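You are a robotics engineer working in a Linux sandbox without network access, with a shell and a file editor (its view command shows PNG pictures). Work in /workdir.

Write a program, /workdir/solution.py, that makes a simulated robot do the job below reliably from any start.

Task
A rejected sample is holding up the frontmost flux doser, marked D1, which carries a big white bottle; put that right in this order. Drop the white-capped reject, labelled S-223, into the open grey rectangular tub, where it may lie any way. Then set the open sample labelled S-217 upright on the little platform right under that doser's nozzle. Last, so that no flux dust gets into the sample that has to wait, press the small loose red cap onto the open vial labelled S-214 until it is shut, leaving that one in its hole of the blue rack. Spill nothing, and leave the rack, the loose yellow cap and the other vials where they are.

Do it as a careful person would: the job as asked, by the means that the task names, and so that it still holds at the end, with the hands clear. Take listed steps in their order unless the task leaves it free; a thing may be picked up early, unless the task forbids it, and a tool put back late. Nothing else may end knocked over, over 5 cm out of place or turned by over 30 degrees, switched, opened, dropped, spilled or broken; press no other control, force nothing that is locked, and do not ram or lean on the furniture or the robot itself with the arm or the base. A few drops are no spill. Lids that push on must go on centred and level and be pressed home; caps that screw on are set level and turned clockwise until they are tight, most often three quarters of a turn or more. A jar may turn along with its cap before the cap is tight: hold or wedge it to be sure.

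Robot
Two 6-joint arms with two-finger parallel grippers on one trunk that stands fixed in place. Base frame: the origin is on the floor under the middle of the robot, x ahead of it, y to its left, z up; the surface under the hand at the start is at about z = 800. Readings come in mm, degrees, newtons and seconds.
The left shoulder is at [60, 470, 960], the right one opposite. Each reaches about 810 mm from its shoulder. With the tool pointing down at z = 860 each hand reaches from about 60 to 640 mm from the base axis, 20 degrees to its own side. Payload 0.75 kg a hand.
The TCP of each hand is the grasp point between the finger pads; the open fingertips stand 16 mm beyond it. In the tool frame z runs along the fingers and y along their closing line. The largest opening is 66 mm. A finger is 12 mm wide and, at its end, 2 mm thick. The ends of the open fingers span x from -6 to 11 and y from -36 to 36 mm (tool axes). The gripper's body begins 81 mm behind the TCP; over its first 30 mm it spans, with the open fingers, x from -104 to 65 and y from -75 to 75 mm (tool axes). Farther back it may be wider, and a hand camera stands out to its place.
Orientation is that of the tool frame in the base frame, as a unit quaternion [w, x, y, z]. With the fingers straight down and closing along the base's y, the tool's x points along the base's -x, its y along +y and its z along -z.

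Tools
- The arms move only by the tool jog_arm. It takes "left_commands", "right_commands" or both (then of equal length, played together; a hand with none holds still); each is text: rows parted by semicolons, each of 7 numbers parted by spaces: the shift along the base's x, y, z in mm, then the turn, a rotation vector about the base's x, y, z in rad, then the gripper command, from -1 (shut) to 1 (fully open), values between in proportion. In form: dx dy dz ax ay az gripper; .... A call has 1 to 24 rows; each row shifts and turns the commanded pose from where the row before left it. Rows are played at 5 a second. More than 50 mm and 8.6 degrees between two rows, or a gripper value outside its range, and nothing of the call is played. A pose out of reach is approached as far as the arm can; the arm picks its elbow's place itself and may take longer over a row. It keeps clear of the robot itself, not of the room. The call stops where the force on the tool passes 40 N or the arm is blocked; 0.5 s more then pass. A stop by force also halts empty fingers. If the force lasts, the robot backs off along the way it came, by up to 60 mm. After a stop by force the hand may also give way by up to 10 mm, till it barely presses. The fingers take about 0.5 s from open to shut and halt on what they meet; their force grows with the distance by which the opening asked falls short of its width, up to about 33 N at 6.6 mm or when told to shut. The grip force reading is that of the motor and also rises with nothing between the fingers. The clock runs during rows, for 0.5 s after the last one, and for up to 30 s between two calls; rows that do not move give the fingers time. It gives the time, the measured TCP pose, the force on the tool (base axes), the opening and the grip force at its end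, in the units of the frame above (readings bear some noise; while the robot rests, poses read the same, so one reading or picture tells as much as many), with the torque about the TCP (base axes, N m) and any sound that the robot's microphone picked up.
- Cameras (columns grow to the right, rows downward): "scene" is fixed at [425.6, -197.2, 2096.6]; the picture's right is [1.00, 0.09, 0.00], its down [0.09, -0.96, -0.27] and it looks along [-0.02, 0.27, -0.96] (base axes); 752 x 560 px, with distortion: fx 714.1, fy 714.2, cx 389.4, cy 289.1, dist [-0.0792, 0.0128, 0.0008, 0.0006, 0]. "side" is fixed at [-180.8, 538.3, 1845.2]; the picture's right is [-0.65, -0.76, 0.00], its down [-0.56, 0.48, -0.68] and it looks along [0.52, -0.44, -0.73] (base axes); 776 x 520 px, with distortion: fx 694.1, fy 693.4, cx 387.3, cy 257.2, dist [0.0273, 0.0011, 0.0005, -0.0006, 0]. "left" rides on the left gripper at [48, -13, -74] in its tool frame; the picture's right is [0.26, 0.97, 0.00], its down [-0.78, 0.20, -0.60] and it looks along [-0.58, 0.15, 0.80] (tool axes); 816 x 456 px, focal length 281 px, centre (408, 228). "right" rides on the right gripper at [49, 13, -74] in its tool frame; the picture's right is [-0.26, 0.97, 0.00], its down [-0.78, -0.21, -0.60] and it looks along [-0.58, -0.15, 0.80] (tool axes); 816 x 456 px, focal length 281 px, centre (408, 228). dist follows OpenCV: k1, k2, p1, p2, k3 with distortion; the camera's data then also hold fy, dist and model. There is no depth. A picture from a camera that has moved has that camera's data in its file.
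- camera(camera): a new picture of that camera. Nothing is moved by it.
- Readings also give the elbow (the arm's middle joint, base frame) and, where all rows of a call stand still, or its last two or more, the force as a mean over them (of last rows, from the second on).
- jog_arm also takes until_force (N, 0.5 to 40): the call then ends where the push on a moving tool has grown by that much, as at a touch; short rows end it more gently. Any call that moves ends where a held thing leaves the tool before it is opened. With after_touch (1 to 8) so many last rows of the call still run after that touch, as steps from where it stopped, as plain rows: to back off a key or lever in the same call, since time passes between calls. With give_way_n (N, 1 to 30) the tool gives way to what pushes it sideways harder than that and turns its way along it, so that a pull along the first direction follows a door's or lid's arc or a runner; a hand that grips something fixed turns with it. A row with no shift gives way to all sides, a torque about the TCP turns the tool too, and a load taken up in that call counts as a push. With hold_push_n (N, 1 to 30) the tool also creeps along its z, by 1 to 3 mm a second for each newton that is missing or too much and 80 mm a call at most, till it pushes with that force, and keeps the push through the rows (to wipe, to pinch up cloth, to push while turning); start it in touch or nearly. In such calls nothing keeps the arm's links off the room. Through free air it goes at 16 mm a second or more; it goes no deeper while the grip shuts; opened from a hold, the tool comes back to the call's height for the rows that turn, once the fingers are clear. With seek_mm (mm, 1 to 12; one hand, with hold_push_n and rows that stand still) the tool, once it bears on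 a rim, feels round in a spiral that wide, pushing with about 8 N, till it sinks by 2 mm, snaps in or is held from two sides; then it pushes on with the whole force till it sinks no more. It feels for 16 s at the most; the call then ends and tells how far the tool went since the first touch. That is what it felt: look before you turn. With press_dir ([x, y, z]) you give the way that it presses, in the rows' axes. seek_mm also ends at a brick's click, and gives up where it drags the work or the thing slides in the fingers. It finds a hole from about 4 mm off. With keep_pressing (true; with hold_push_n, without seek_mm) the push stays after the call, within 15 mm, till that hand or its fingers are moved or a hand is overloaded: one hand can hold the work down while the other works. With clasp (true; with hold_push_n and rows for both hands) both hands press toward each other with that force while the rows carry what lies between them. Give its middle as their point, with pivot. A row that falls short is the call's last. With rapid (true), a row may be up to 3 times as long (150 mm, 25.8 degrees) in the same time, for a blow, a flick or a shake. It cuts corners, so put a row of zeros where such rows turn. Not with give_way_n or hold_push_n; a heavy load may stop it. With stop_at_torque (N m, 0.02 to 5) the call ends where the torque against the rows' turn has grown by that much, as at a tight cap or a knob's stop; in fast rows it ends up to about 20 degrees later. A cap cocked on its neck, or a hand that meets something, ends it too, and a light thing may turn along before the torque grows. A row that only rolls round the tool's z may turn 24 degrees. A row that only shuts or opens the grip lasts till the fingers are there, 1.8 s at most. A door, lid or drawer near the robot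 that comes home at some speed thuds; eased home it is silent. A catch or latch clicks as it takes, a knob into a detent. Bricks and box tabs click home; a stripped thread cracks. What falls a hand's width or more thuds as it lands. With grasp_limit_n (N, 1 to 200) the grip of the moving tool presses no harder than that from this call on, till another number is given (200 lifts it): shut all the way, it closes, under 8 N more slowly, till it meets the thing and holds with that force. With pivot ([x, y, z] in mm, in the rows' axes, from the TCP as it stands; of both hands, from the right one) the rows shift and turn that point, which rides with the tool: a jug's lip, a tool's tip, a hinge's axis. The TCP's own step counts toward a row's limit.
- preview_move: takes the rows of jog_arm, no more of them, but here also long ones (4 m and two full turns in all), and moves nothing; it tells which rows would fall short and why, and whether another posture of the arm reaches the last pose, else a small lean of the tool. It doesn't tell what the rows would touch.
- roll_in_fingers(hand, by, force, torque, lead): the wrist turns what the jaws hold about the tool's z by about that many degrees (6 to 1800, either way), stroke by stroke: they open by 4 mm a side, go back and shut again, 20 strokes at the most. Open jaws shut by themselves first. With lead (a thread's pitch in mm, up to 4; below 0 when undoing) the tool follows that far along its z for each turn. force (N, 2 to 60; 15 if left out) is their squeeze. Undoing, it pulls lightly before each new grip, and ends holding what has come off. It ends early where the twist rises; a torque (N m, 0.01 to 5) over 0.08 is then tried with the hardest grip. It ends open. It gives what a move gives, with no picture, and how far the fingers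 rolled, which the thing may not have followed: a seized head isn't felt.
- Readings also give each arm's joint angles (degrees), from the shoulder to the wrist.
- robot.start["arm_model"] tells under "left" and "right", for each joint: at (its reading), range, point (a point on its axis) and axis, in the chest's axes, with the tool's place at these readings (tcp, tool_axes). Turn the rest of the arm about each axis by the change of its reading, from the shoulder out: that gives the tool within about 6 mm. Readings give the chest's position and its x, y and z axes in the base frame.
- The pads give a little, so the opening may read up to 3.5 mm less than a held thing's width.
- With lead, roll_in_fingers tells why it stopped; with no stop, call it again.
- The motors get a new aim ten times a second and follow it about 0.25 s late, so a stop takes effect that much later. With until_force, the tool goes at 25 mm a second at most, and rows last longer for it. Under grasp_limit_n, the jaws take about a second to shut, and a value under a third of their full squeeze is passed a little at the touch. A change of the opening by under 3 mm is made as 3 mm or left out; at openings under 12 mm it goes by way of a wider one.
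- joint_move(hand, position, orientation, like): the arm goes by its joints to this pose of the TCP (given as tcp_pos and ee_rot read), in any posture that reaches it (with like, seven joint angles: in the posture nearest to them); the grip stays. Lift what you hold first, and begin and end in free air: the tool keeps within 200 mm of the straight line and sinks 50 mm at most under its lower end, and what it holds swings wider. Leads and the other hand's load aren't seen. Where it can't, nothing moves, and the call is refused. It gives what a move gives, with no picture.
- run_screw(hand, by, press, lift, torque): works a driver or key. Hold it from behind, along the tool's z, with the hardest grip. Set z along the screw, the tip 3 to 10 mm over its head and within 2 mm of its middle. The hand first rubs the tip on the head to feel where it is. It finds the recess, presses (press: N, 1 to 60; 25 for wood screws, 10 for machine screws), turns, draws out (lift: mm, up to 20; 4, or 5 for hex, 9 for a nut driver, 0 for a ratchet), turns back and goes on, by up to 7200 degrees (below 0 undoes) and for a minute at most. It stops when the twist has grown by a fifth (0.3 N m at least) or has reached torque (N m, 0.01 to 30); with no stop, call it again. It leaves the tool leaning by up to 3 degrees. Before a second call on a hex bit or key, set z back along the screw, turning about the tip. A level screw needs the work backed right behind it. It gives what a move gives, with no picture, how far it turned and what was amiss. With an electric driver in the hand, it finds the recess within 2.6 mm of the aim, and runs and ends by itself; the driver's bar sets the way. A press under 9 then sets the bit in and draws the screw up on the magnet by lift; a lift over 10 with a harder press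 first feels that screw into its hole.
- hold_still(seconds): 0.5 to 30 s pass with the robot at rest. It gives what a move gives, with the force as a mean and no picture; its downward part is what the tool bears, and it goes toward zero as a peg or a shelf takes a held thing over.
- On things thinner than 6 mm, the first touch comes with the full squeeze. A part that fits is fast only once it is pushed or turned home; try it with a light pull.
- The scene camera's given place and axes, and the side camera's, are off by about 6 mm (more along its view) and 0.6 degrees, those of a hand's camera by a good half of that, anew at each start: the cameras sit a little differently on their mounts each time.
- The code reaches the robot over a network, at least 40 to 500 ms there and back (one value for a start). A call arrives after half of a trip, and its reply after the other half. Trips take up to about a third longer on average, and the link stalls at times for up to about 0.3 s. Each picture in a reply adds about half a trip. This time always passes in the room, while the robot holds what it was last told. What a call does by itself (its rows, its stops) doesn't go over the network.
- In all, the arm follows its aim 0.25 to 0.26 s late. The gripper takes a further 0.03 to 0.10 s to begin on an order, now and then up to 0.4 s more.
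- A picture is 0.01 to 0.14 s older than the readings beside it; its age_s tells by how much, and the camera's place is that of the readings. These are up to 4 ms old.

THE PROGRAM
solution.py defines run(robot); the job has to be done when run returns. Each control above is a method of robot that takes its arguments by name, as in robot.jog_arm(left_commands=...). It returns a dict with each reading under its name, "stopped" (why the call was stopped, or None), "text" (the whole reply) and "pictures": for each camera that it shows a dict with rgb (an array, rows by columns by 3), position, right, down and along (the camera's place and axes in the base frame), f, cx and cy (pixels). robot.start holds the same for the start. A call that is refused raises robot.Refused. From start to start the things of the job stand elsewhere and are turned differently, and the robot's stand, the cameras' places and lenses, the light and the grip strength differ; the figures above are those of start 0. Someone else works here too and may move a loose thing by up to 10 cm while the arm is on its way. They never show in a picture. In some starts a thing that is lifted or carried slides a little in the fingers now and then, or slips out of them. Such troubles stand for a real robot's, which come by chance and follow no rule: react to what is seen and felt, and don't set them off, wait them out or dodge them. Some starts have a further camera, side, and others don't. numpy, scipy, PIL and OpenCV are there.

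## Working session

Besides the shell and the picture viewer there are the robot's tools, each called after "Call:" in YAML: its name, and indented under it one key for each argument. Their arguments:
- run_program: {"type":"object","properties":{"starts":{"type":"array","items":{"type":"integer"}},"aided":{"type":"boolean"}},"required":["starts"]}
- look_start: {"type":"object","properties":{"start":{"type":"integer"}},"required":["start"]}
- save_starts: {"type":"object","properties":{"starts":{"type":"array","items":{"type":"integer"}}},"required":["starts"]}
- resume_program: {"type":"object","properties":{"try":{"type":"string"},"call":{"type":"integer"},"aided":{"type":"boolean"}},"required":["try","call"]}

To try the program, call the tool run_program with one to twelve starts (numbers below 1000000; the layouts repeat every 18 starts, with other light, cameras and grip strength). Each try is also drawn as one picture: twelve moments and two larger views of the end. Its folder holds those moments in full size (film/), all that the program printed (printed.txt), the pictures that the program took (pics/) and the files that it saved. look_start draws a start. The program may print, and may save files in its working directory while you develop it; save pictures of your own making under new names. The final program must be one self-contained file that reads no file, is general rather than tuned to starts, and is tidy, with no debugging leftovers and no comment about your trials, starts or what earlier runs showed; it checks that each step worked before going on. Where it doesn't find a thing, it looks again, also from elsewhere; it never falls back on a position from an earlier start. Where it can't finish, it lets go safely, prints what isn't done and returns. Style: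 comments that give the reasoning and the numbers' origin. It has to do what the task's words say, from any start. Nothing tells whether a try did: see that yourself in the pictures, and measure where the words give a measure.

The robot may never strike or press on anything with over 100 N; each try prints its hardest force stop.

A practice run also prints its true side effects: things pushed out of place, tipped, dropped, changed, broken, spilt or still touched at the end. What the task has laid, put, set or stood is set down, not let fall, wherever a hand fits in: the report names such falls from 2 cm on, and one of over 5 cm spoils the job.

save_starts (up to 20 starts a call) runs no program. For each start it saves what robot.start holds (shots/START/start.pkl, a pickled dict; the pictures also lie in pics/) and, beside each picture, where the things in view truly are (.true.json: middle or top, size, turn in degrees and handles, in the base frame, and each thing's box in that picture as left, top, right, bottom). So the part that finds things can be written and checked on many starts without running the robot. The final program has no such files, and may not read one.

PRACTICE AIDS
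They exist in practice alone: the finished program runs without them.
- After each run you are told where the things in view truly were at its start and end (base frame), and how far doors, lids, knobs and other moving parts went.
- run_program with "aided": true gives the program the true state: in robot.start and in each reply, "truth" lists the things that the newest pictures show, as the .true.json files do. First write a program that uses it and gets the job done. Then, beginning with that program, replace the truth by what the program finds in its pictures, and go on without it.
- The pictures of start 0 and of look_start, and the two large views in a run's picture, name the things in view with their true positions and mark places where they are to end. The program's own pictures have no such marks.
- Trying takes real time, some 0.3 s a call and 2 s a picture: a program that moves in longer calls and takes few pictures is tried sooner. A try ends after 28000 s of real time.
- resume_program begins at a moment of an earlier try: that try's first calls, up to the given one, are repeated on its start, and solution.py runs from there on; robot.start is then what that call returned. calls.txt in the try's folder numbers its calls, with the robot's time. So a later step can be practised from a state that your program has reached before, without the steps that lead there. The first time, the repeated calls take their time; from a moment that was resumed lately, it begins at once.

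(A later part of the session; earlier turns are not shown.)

View /workdir/view/a.png

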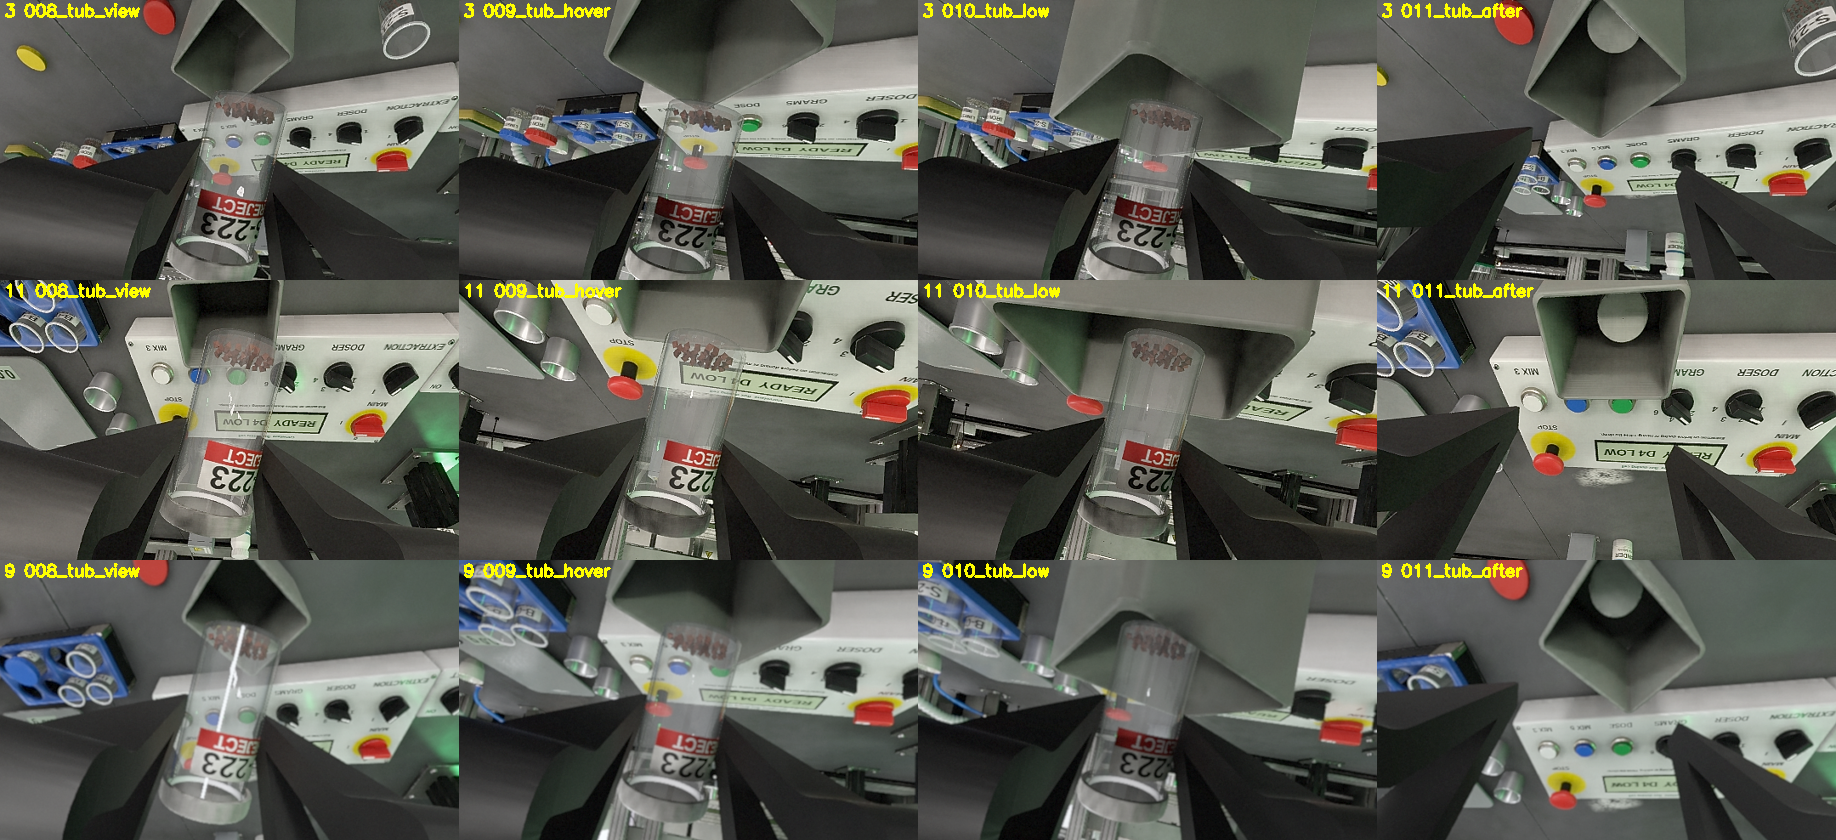

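```bash
cd /workdir && ls -la . src tools && wc -l src/* && cat src/a_geom.py src/b_see.py
```

```text
.:
total 96
drwxr-xr-x 10 agent agent  4096 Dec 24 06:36 .
drwxr-xr-x 22 root  root   4096 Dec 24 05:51 ..
drwxr-xr-x  2 agent agent  4096 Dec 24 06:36 old
drwxr-xr-x  2 agent agent  4096 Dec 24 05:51 pics
drwxr-xr-x 16 agent agent  4096 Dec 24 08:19 runs
drwxr-xr-x 60 agent agent  4096 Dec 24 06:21 shots
-rw-r--r--  1 agent agent 55991 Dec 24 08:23 solution.py
drwxr-xr-x  2 agent agent  4096 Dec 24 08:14 src
drwxr-xr-x  3 agent agent  4096 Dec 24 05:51 start0
drwxr-xr-x  2 agent agent  4096 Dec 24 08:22 tools
drwxr-xr-x  2 agent agent  4096 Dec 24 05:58 view

src:
total 76
drwxr-xr-x  2 agent agent  4096 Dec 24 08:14 .
drwxr-xr-x 10 agent agent  4096 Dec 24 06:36 ..
-rw-r--r--  1 agent agent  1798 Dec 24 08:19 a_geom.py
-rw-r--r--  1 agent agent 13945 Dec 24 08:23 b_see.py
-rw-r--r--  1 agent agent  9182 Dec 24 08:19 c_find.py
-rw-r--r--  1 agent agent 19173 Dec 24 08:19 d_arm.py
-rw-r--r--  1 agent agent  7866 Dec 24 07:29 e_job.py
-rw-r--r--  1 agent agent   690 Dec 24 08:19 z_debug.py
-rw-r--r--  1 agent agent  3337 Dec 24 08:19 z_probe.py

tools:
total 43584
drwxr-xr-x  2 agent agent     4096 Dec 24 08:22 .
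drwxr-xr-x 10 agent agent     4096 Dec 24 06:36 ..
-rw-r--r--  1 agent agent     3383 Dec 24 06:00 ba.py
-rw-r--r--  1 agent agent      304 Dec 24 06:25 build.py
-rw-r--r--  1 agent agent 44549364 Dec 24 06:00 cams.pkl
-rw-r--r--  1 agent agent     1117 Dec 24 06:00 common.py
-rw-r--r--  1 agent agent     1274 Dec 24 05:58 crop.py
-rw-r--r--  1 agent agent      867 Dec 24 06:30 dev.py
-rw-r--r--  1 agent agent      185 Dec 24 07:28 fake.py
-rw-r--r--  1 agent agent     4492 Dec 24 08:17 fitcup.py
-rw-r--r--  1 agent agent     2665 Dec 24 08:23 fitfinger.py
-rw-r--r--  1 agent agent     1403 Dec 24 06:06 kin.py
-rw-r--r--  1 agent agent      431 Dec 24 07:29 log.py
-rw-r--r--  1 agent agent     3083 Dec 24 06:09 manh.py
-rw-r--r--  1 agent agent      824 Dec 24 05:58 mont.py
-rw-r--r--  1 agent agent     1693 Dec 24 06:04 pnp.py
-rw-r--r--  1 agent agent      793 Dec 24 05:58 summ.py
-rw-r--r--  1 agent agent      397 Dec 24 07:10 trimlog.py
-rw-r--r--  1 agent agent     1513 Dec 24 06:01 wire.py
   56 src/a_geom.py
  266 src/b_see.py
  180 src/c_find.py
  382 src/d_arm.py
  175 src/e_job.py
   14 src/z_debug.py
   63 src/z_probe.py
 1136 total
import numpy as np
import cv2
from scipy.sparse.csgraph import dijkstra
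from scipy.spatial.transform import Rotation

# ---------------------------------------------------------------------------
# Sizes of the things, in mm. Heights are above the floor.
# ---------------------------------------------------------------------------
BENCH_Z = 800.0
VIAL_R, VIAL_H = 15.5, 62.0
CAP_R, CAP_H, CAP_LID = 18.3, 7.8, 2.6  # lid: how far a shut cap's top lies over the vial's rim
TUB_L, TUB_W, TUB_H = 85.0, 70.0, 112.0
RACK_L, RACK_W, RACK_H, RACK_PITCH, RACK_FLOOR = 174.0, 86.0, 43.0, 42.0, 4.0
SEAT_Z, CUP_TOP, NOZZLE_TIP = 995.0, 1010.0, 1083.6  # a vial stands in a cup on the doser's platform

UP = np.array([0.0, 0.0, 1.0])


def about(axis, angle):
    """Rotation matrices about x, y or z (0, 1, 2) for one angle or an array of angles."""
    angle = np.asarray(angle, float)
    i, j = (axis + 1) % 3, (axis + 2) % 3
    m = np.zeros(angle.shape + (3, 3))
    m[..., axis, axis] = 1
    m[..., i, i] = m[..., j, j] = np.cos(angle)
    m[..., j, i] = np.sin(angle)
    m[..., i, j] = -np.sin(angle)
    return m


def heading(degrees):
    """The level unit vector of that compass direction (0 is ahead, 90 is left)."""
    a = np.radians(degrees)
    return np.stack([np.cos(a), np.sin(a), np.zeros_like(a)], -1)


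def bearing(vector):
    return float(np.degrees(np.arctan2(vector[1], vector[0])))


def at_height(point, z):
    return np.array([point[0], point[1], z], float)


def apart(a, b):
    """Distance on the level."""
    return float(np.hypot(a[0] - b[0], a[1] - b[1]))


def grid(*axes):
    return np.stack(np.meshgrid(*axes, indexing="ij"), -1).reshape(-1, len(axes)).astype(float)


def span(half, step):
    n = int(half / step)
    return np.arange(-n, n + 1) * float(step)


# ---------------------------------------------------------------------------
# Pictures, and outlines that are fitted to them
# ---------------------------------------------------------------------------
class Picture:
    def __init__(self, data):
        self.rgb = np.asarray(data["rgb"])
        self.pos = np.array(data["position"], float)
        u, _, v = np.linalg.svd(np.c_[data["right"], data["down"], data["along"]])
        self.axes = u @ v
        self.focal = np.array([data["f"], data.get("fy", data["f"])], float)
        self.centre = np.array([data["cx"], data["cy"]], float)
        self.dist = np.array(data.get("dist", np.zeros(5)), float)
        soft = cv2.GaussianBlur(self.rgb.astype(np.float32), (0, 0), 0.7)
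        r, g, b = np.moveaxis(soft, 2, 0)
        # Logarithms and ratios do not change with the exposure. The added
        # constants keep the grain of nearly black parts from looking like edges.
        self.layers = {
            "grey": np.log(soft.mean(2) + 25),
            "red": (r - np.maximum(g, b)) / (r + 30),
            "green": (g - np.maximum(r, b)) / (g + 30),
            "blue": (b - np.maximum(r, g)) / (b + 30),
            "yellow": (np.minimum(r, g) - b) / (np.maximum(r, g) + 30),
        }

    def project(self, points):
        c = (np.asarray(points) - self.pos) @ self.axes
        xy = c[..., :2] / np.maximum(c[..., 2:], 1.0)
        if self.dist.any():
            k1, k2, p1, p2, k3 = self.dist
            x, y = np.clip(xy[..., 0], -1.2, 1.2), np.clip(xy[..., 1], -1.2, 1.2)
            rr = x * x + y * y
            k = 1 + rr * (k1 + rr * (k2 + rr * k3))
            xy = np.stack([x * k + 2 * p1 * x * y + p2 * (rr + 2 * x * x),
                           y * k + 2 * p2 * x * y + p1 * (rr + 2 * y * y)], -1)
        return xy * self.focal + self.centre

    def rays(self, pixels):
        xy = (np.asarray(pixels, float).reshape(-1, 1, 2) - self.centre) / self.focal
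        xy = cv2.undistortPoints(xy, np.eye(3), self.dist)[:, 0]
        return np.c_[xy, np.ones(len(xy))] @ self.axes.T

    def on_plane(self, pixels, z):
        rays = self.rays(pixels)
        return self.pos + rays * ((z - self.pos[2]) / np.minimum(rays[:, 2:], -1e-3))

    def mm_per_pixel(self, point):
        return float(np.linalg.norm(point - self.pos) / self.focal[0])

    def sample(self, layer, pixels):
        """Values of a layer at these pixels; NaN outside the picture."""
        flat = np.asarray(pixels, np.float32).reshape(-1, 2)
        n = len(flat)
        flat = np.pad(flat, ((0, -n % 1024), (0, 0))).reshape(-1, 1024, 2)  # remap limits a side's length
        out = cv2.remap(self.layers[layer], flat, None, cv2.INTER_LINEAR, borderValue=np.nan)
        return out.ravel()[:n].reshape(np.shape(pixels)[:-1])

    def blobs(self, layer, least, z):
        """(middle, diameter) of each patch of a colour, taken to lie level at height z."""
        mask = (self.layers[layer] > least).astype(np.uint8)
        found = []
        for contour in cv2.findContours(mask, cv2.RETR_EXTERNAL, cv2.CHAIN_APPROX_NONE)[0]:
            if len(contour) < 10:
                continue
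            hull = self.on_plane(cv2.convexHull(contour), z)
            m = cv2.moments(hull[:, :2].astype(np.float32))
            if m["m00"] > 20:
                middle = np.array([m["m10"] / m["m00"], m["m01"] / m["m00"], z])
                found.append((middle, 2 * np.sqrt(m["m00"] / np.pi) + self.mm_per_pixel(middle)))
        return found

    def true_turn(self, bench_yaw):
        """The turn that takes the camera's axes as read to its true ones, or None.

        Nearly all straight edges of the machine run along the bench's three axes, so
        the plane through the camera and such an edge contains one of those axes.
        """
        grey = np.sqrt(cv2.cvtColor(self.rgb, cv2.COLOR_RGB2GRAY) / 255.0)
        lines = cv2.createLineSegmentDetector().detect((grey * 255).astype(np.uint8))[0]
        if lines is None:
            return None
        lines = lines[:, 0]
        length = np.linalg.norm(lines[:, 2:] - lines[:, :2], axis=1)
        lines, length = lines[length > 18], length[length > 18]
        if len(lines) < 20:
            return None
        bench = about(2, np.radians(bench_yaw))
        normals = np.cross(self.rays(lines[:, :2]), self.rays(lines[:, 2:])) @ bench
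        normals /= np.linalg.norm(normals, axis=1, keepdims=True)
        noise = np.hypot(0.45 / length, 0.002)  # half a pixel over the edge's length
        steps = np.radians(span(7.5, 1.25))
        turns = Rotation.from_rotvec(grid(steps, steps, steps)).as_matrix()
        misfit = np.abs(turns @ normals.T).min(1)
        votes = np.exp(-0.5 * (misfit / np.hypot(noise, 0.012)) ** 2) @ np.minimum(length, 80)
        turn = turns[votes.argmax()]
        for slack in (0.012, 0.008, 0.004, 0.002, 0, 0):
            n = normals @ turn.T
            axis = np.abs(n).argmin(1)
            error, slope = n[np.arange(len(n)), axis], np.cross(n, np.eye(3)[axis])
            sigma = np.hypot(noise, slack)
            weighted = slope.T / (sigma * (1 + (error / sigma / 1.5) ** 2)) ** 2
            information = weighted @ slope + np.eye(3) * 400
            turn = Rotation.from_rotvec(-np.linalg.solve(information, weighted @ error)).as_matrix() @ turn
        if np.sqrt(np.diag(np.linalg.inv(information))).max() > np.radians(0.6):
            return None
        return bench @ turn @ bench.T


# Kinds of edge: brighter inside than outside, a thin bright line, or a step either way.
STEP, RIDGE, EITHER = 0, 1, 2


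class Outline:
    """Points on a thing's edges, from its origin, each with the direction out of the thing."""

    def __init__(self, layer="grey", full=0.25):
        self.layer, self.full = layer, full  # full: the contrast of a clear edge
        self.points, self.along, self.out = np.zeros((3, 0, 3))
        self.kind, self.turn = np.zeros(0, int), np.eye(3)

    def add(self, points, along, out, kind):
        self.points = np.r_[self.points, points]
        self.along = np.r_[self.along, np.broadcast_to(along, points.shape)]
        self.out = np.r_[self.out, np.broadcast_to(out, points.shape)]
        self.kind = np.r_[self.kind, np.full(len(points), kind)]
        return self

    def line(self, a, b, out, n, kind=STEP):
        a, b = np.array(a, float), np.array(b, float)
        points = a + (b - a) * (np.arange(n)[:, None] + 0.5) / n
        return self.add(points, (b - a) / np.linalg.norm(b - a), out, kind)

    def arc(self, radius, z, n, kind=STEP, middle=0.0, half=180.0, out=None):
        angles = middle + half * ((np.arange(n) + 0.5) * 2 / n - 1)
        radial = heading(angles)
        return self.add(radial * radius + UP * z, heading(angles + 90), radial if out is None else out, kind)

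    def flanks(self, radius, z0, z1, n, eye, kind=STEP):
        """Both sides of an upright cylinder as seen from eye (given from the origin)."""
        half = np.degrees(np.arccos(min(radius / max(np.hypot(eye[0], eye[1]), 1e-6), 1)))
        for out in heading(bearing(eye) + np.array([-half, half])):
            self.line(out * radius + UP * z0, out * radius + UP * z1, out, n, kind)
        return self

    def drum(self, radius, z0, z1, n, eye):
        """The silhouette of an upright cylinder as seen from above."""
        level = max(np.hypot(eye[0], eye[1]), radius)
        half = np.degrees(np.arccos(radius / level))
        self.arc(radius, z1, round(n * (1 - half / 180)), STEP, bearing(eye) + 180, 180 - half)
        return self.arc(radius, z0, round(n * half / 180), STEP, bearing(eye), half)

    def band(self, r0, r1, z0, z1, n, eye):
        """Both edges of a ring of that section: at each point, the two corners that stand out."""
        angles = np.arange(n) * 360 / n
        radial = heading(angles)
        middle = radial * (r0 + r1) / 2 + UP * (z0 + z1) / 2
        view = middle - eye
        outward, upward = -view[:, 2:], (view * radial).sum(1, keepdims=True)
        corner = radial * np.sign(outward) * (r1 - r0) / 2 + UP * np.sign(upward) * (z1 - z0) / 2
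        out = (radial * outward + UP * upward) / np.hypot(outward, upward)
        for side in (-1, 1):
            self.add(middle + side * corner, heading(angles + 90), side * out, STEP)
        return self

    def turned(self, turn):
        self.points, self.along, self.out = (v @ turn.T for v in (self.points, self.along, self.out))
        self.turn = turn @ self.turn
        return self

    def pixels(self, picture, place):
        """The points in the picture, and the unit normals there that point outward."""
        points = self.points + place
        uv = picture.project(points)
        tangent = picture.project(points + self.along * 0.2) - uv
        normal = tangent[:, ::-1] * [1, -1]
        normal /= np.linalg.norm(normal, axis=1, keepdims=True) + 1e-12
        outward = ((picture.project(points + self.out * 0.2) - uv) * normal).sum(1, keepdims=True)
        return uv, np.where(outward < 0, -normal, normal)

    def response(self, picture, uv, normal, width):
        """Edge contrast at the pixels uv (..., points, 2), sampled width pixels to each side."""
        inner = picture.sample(self.layer, uv - normal * width)
        outer = picture.sample(self.layer, uv + normal * width)
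        value = np.where(self.kind == EITHER, np.abs(inner - outer), inner - outer)
        if (self.kind == RIDGE).any():
            ridge = 2 * picture.sample(self.layer, uv) - inner - outer - np.abs(inner - outer) / 2
            value = np.where(self.kind == RIDGE, ridge, value)
        return np.nan_to_num(value) / self.full

    def scores(self, picture, places, width=1.8):
        """For each place, the share of the outline that the picture shows there."""
        normal = self.pixels(picture, places.mean(0))[1]
        parts = []
        for chunk in np.array_split(places, len(places) // 4000 + 1):
            uv = picture.project(chunk[:, None] + self.points)
            parts.append(np.clip(self.response(picture, uv, normal, width), -0.5, 1).mean(1))
        return np.concatenate(parts)

    def refine(self, picture, place, free=np.eye(3), spins=(), reach=(4, 3, 2, 1.5), width=1.5):
        """Shift the outline along the free directions, and turn it about the spins, onto the
        nearest edges. Returns the share of its points that then lie on an edge, and its place."""
        place, spins = np.array(place, float), np.radians(np.reshape(spins, (-1, 3)))
        for pixels in reach:
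            uv, normal = self.pixels(picture, place)
            offsets = span(pixels, 0.25)
            value = self.response(picture, uv + offsets[:, None, None] * normal, normal, width)
            best = (value * (1 - 0.3 * (offsets[:, None] / pixels) ** 2)).argmax(0)
            near = np.abs(offsets[:, None] - offsets[best]) <= 0.75
            best = np.where(near, value, -np.inf).argmax(0)
            error, strength = offsets[best], np.clip(value[best, np.arange(len(best))], 0, 1)
            moves = [*free, *(np.cross(spin, self.points) for spin in spins)]  # of 1 mm or 1 degree
            slope = np.stack([((picture.project(self.points + place + d) - uv) * normal).sum(1) for d in moves], 1)
            step = np.zeros(len(moves))
            for scale in (pixels, pixels / 2, 0.8, 0.6):
                weighted = slope.T * strength / (1 + ((error - slope @ step) / scale) ** 2) ** 2
                step = np.linalg.solve(weighted @ slope + np.eye(len(moves)) * 0.02, weighted @ error)
            place += step[:len(free)] @ free
            self.turned(Rotation.from_rotvec(step[len(free):] @ spins).as_matrix())
        return float(np.mean(strength * (np.abs(error - slope @ step) < 1.2))), place


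def peaks(places, scores, spacing, count):
    """The best places that lie at least spacing apart, as (score, place)."""
    found, scores = [], scores.copy()
    for _ in range(count):
        k = scores.argmax()
        found.append((float(scores[k]), places[k]))
        scores[np.linalg.norm(places[:, :2] - places[k, :2], axis=1) < spacing] = -1
    return found


def locate(picture, outline_from, guess, reach, rise=None):
    """(share of the outline seen, origin) of a thing within reach of the guess, and within
    rise of its height. outline_from(eye) gives its outline as seen from there."""
    outline = outline_from(picture.pos - guess)
    view = guess + outline.points.mean(0) - picture.pos
    distance = np.linalg.norm(view)
    across = heading(bearing(view) + 90)
    frame = np.array([view / distance, across, np.cross(view / distance, across)])
    step = max(2 * distance / picture.focal[0], reach / 40)
    shifts = grid(span(reach, min(0.02 * distance, reach)), span(reach, step), span(reach, step)) @ frame
    places = guess + shifts[np.abs(shifts[:, 2]) <= (rise or reach)]
    fits = []
    for _, place in peaks(places, outline.scores(picture, places), 0.02 * distance, 4):
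        for _ in range(2):
            share, place = outline_from(picture.pos - place).refine(picture, place)
        fits.append((share, place))
    return max(fits, key=lambda fit: fit[0])


def locate_leaning(picture, outline_from, guess, reach, axis, lean):
    """Like locate, for a thing that may lean about that level axis by up to so many degrees.
    Also returns the turn that takes it from upright to how it is."""
    def leaning(turn):
        return lambda eye: outline_from(turn.T @ eye).turned(turn)

    fits = []
    for turn in Rotation.from_rotvec(np.radians(span(lean, 5))[:, None] * axis).as_matrix():
        share, place = locate(picture, leaning(turn), guess, reach)
        for _ in range(2):
            outline = leaning(turn)(picture.pos - place)
            share, place = outline.refine(picture, place, spins=axis)
            turn = outline.turn
        fits.append((share, place, turn))
    return max(fits, key=lambda fit: fit[0])
```

```bash
cd /workdir && cat src/c_find.py
```

```text
# ---------------------------------------------------------------------------
# Finding the things
# ---------------------------------------------------------------------------
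# The machine's own frame has its origin on the floor under D1's nozzle, x away from the
# operator, y to the left. Its fixed parts were measured by triangulation from many views.
# Marks on the control panel: (colour, x, y, z, diameter).
PANEL_MARKS = [("yellow", -96.5, -389.8, 851.0, 59.0), ("red", -96.2, -389.8, 878.0, 38.0),
               ("red", -97.7, -108.9, 856.0, 36.0), ("green", -177.2, -297.3, 856.6, 21.0),
               ("blue", -177.3, -345.6, 856.8, 21.0)]
# Boxes round the fixed parts: (x0, x1, y0, y1, top) for those that stand on the bench,
# (x0, x1, y0, y1, bottom, top) for the others.
PANEL_BOX = (-222, -56, -428, -70, 853)
FIXED_BOXES = [
    PANEL_BOX, (-222, -150, -72, -15, 853),               # panel and its reset box
    (-205, -72, -412, -22, 884),                          # its knobs and buttons
    (-262, -160, 45, 175, 811), (-262, -182, 66, 160, 1100),  # mixer: foot, column with leads
    (-267, -178, 55, 170, 1090, 1108),                    # mixer: top plate
    (-272, -192, 69, 150, 1108, 1260),                    # mixer: head
    (-285, -192, 125, 235, 1108, 1290),                   # mixer: valves and clamp
    (-275, -178, 80, 470, 1290, 1700),                    # dust hood, hose and bracket
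    (30, 190, 40, 130, 1500), (-29, 25, -28, 75, 975, 1012),  # doser: column, platform with cup
    (-29, 29, -12, 12, 1132, 1235), (-12, 12, -29, 29, 1132, 1235),  # doser: round barrel
    (-22, 22, -22, 22, 1132, 1235), (-38, 38, -38, 60, 1232, 1300),  # and the green block over it
    (-75, 75, -75, 75, 1300, 1650),                       # doser: bottle
    (75, 160, -40, 75, 975, 1650),                        # the second doser
    (-70, 1200, -1500, 600, 1480, 1900),                  # the hood over the machine
]


class Machine:
    """Where the machine stands in the robot's frame."""

    def __init__(self, origin, yaw):
        self.origin, self.yaw = at_height(origin, 0), yaw
        self.turn = about(2, np.radians(yaw))

    def to_world(self, points):
        return np.asarray(points, float) @ self.turn.T + self.origin

    def to_own(self, points):
        return (np.asarray(points, float) - self.origin) @ self.turn

    def free_bench(self, places, margin):
        """Which places lie on the bench in front of or beside the panel and the mixer."""
        x, y, _ = self.to_own(places).T
        free = (x > -520) & (x < -40) & (y > -850) & (y < 150)
        for x0, x1, y0, y1, *_ in FIXED_BOXES[:4]:
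            free &= (x < x0 - margin) | (x > x1 + margin) | (y < y0 - margin) | (y > y1 + margin)
        return free


def find_machine(picture):
    """Lay the pattern of the panel's coloured marks over the picture's coloured patches."""
    seen = [[p for p, d in picture.blobs(colour, 0.28, z) if 0.7 * size < d < 1.35 * size]
            for colour, _, _, z, size in PANEL_MARKS]
    model = np.array([complex(x, y) for _, x, y, _, _ in PANEL_MARKS])
    marks = [(k, complex(p[0], p[1])) for k, patches in enumerate(seen) for p in patches]
    best = []
    for i, a in marks:
        for j, b in marks:
            wanted = model[j] - model[i]
            if i >= j or abs(wanted) < 80 or abs(abs(b - a) - abs(wanted)) > 8:
                continue
            turn = np.exp(1j * np.angle((b - a) / wanted))
            agree = {k: p for k, p in marks if abs(a + (model[k] - model[i]) * turn - p) < 8}
            if len(agree) > len(best) and turn.real > 0:
                best = list(agree.items())
    if len(best) < 4:
        return None
    own, found = model[[k for k, _ in best]], np.array([p for _, p in best])
    yaw = np.angle(np.vdot(own - own.mean(), found - found.mean()))
    origin = found.mean() - own.mean() * np.exp(1j * yaw)
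    return Machine((origin.real, origin.imag), float(np.degrees(yaw)))


def far_rim_outline(n=32):
    """From afar an open vial's rim shows as a thin bright ring."""
    return Outline(full=0.3).arc(VIAL_R - 0.2, 0, n, RIDGE)


def rim_outline(eye):
    """From near by it is a white band, 1.35 mm wide and 2.3 mm high. The origin is the middle of its top."""
    return Outline(full=0.25).band(14.85, 16.2, -2.3, 0, 36, eye)


def tub_outline(yaw):
    """The tub's rim is a thin line that is lighter than the tub's inside."""
    outline = Outline(full=0.2)
    for side in range(4):
        out, along = heading(yaw + 90 * side), heading(yaw + 90 * side + 90)
        far, half = (TUB_L / 2, TUB_W / 2)[::1 if side % 2 == 0 else -1]
        outline.line(out * (far - 1.2) - along * (half - 6), out * (far - 1.2) + along * (half - 6), out, 9, RIDGE)
    return outline


def find_tub(picture, places):
    """(score, middle of the opening, yaw) of the tub among these places at its rim's height."""
    # Its inside is in deep shade: try the rim only where something dark shows in the opening.
    shade = picture.sample("grey", picture.project(places[:, None] + grid(span(20, 20), span(20, 20), [0])))
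    places = places[np.sort(shade, axis=1)[:, 1] < np.median(picture.layers["grey"]) - 0.35]
    if len(places) == 0:
        return 0.0, None, 0.0
    width = max(1.6, 3.5 / picture.mm_per_pixel(places.mean(0)))
    tried = [peak + (yaw,) for yaw in range(0, 180, 5)
             for peak in peaks(places, tub_outline(yaw).scores(picture, places, width), 30, 2)]
    best = (0.0, None, 0.0)
    for _, place, coarse in sorted(tried, key=lambda t: -t[0])[:8]:
        near = place + grid(span(3, 1), span(3, 1), [0])
        for yaw in coarse + span(3, 1.5):
            score, place = peaks(near, tub_outline(yaw).scores(picture, near, width), 1, 1)[0]
            if score > best[0]:
                best = (score, place, float(yaw))
    return best


def find_rims(picture, places, count):
    """(score, middle) of the likeliest rims of open vials among these places."""
    width = max(1.8, 2.5 / picture.mm_per_pixel(places.mean(0)))
    found = []
    for _, place in peaks(places, far_rim_outline(16).scores(picture, places, width), 15, 3 * count):
        near = place + grid(span(2, 0.5), span(2, 0.5), [0])
        found.append(peaks(near, far_rim_outline().scores(picture, near, width), 1, 1)[0])
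    return sorted(found, key=lambda f: -f[0])[:count]


def find_rack(picture):
    """(middle of its top, yaw of its long side) of the blue patch that has the rack's size, or None."""
    mask = (picture.layers["blue"] > 0.22).astype(np.uint8)
    for contour in cv2.findContours(mask, cv2.RETR_EXTERNAL, cv2.CHAIN_APPROX_SIMPLE)[0]:
        if cv2.contourArea(contour) > 500:
            top = picture.on_plane(contour, BENCH_Z + RACK_H)
            middle, (a, b), yaw = cv2.minAreaRect(top[:, :2].astype(np.float32))
            if abs(max(a, b) - RACK_L) < 15 and abs(min(a, b) - RACK_W) < 15:
                return at_height(middle, BENCH_Z + RACK_H), yaw + (90 if b > a else 0)
    return None


def rack_holes(middle, yaw):
    return middle + grid([-1.5, -0.5, 0.5, 1.5], [-0.5, 0.5], [0]) * RACK_PITCH @ about(2, np.radians(yaw)).T


def cap_outline(eye, colour="red"):
    """A cap's silhouette, from the middle of its top."""
    return Outline(colour, full=0.3).drum(CAP_R, -CAP_H, 0, 48, eye)


def find_loose_cap(picture, machine, colour):
    """The middle of the top of the small round cap of this colour on the bench, or None."""
    best = (0.7, None)
    for middle, size in picture.blobs(colour, 0.28, BENCH_Z + CAP_H):
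        # Blur makes a bright patch on the dark bench look some 6 mm wider.
        if abs(size - 2 * CAP_R - 6) < 8 and machine.free_bench(middle[None], 10)[0]:
            near = middle + grid(span(4, 0.5), span(4, 0.5), [0])
            scores = cap_outline(picture.pos - middle, colour).scores(picture, near, 2.5)
            if scores.max() > best[0]:
                best = (scores.max(), near[scores > scores.max() - 0.02].mean(0))
    return best[1]


def doser_outline(eye, capped_vial=False):
    """The doser's round parts about its axis, as a hand camera sees them from beside the cup.

    The cup is 47 mm wide and has a 36 mm bore; two chamfers meet in a ridge on top.
    """
    outline, near = Outline(full=0.25), bearing(eye)
    outline.flanks(23.7, SEAT_Z - 3, CUP_TOP - 5, 10, eye)
    for side in (-1, 1):
        outline.arc(20.9, CUP_TOP, 5, STEP, near + side * 125, 10)
    if eye[2] - CUP_TOP > 0.17 * np.hypot(eye[0], eye[1]):  # only from there on the shady bore shows
        outline.arc(20.8, CUP_TOP, 12, STEP, near, 45, heading(near + 180))
        outline.arc(18, CUP_TOP - 2.2, 22, STEP, near + 180, 85, -UP)
    outline.flanks(5.6, NOZZLE_TIP + 2, NOZZLE_TIP + 21, 8, eye, EITHER).arc(5.6, NOZZLE_TIP, 5, STEP, near, 50, -UP)
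    outline.flanks(29.5, 1140, 1175, 6, eye, EITHER).arc(29.5, 1133.7, 12, STEP, near, 65, -UP)
    if capped_vial:
        top = SEAT_Z + VIAL_H + CAP_LID
        outline.flanks(CAP_R, top - CAP_H + 1.5, top - 1, 4, eye)
        outline.arc(CAP_R, top, 14, STEP, near, 65, UP).arc(CAP_R, top - CAP_H, 14, STEP, near, 55, -UP)
    return outline
```

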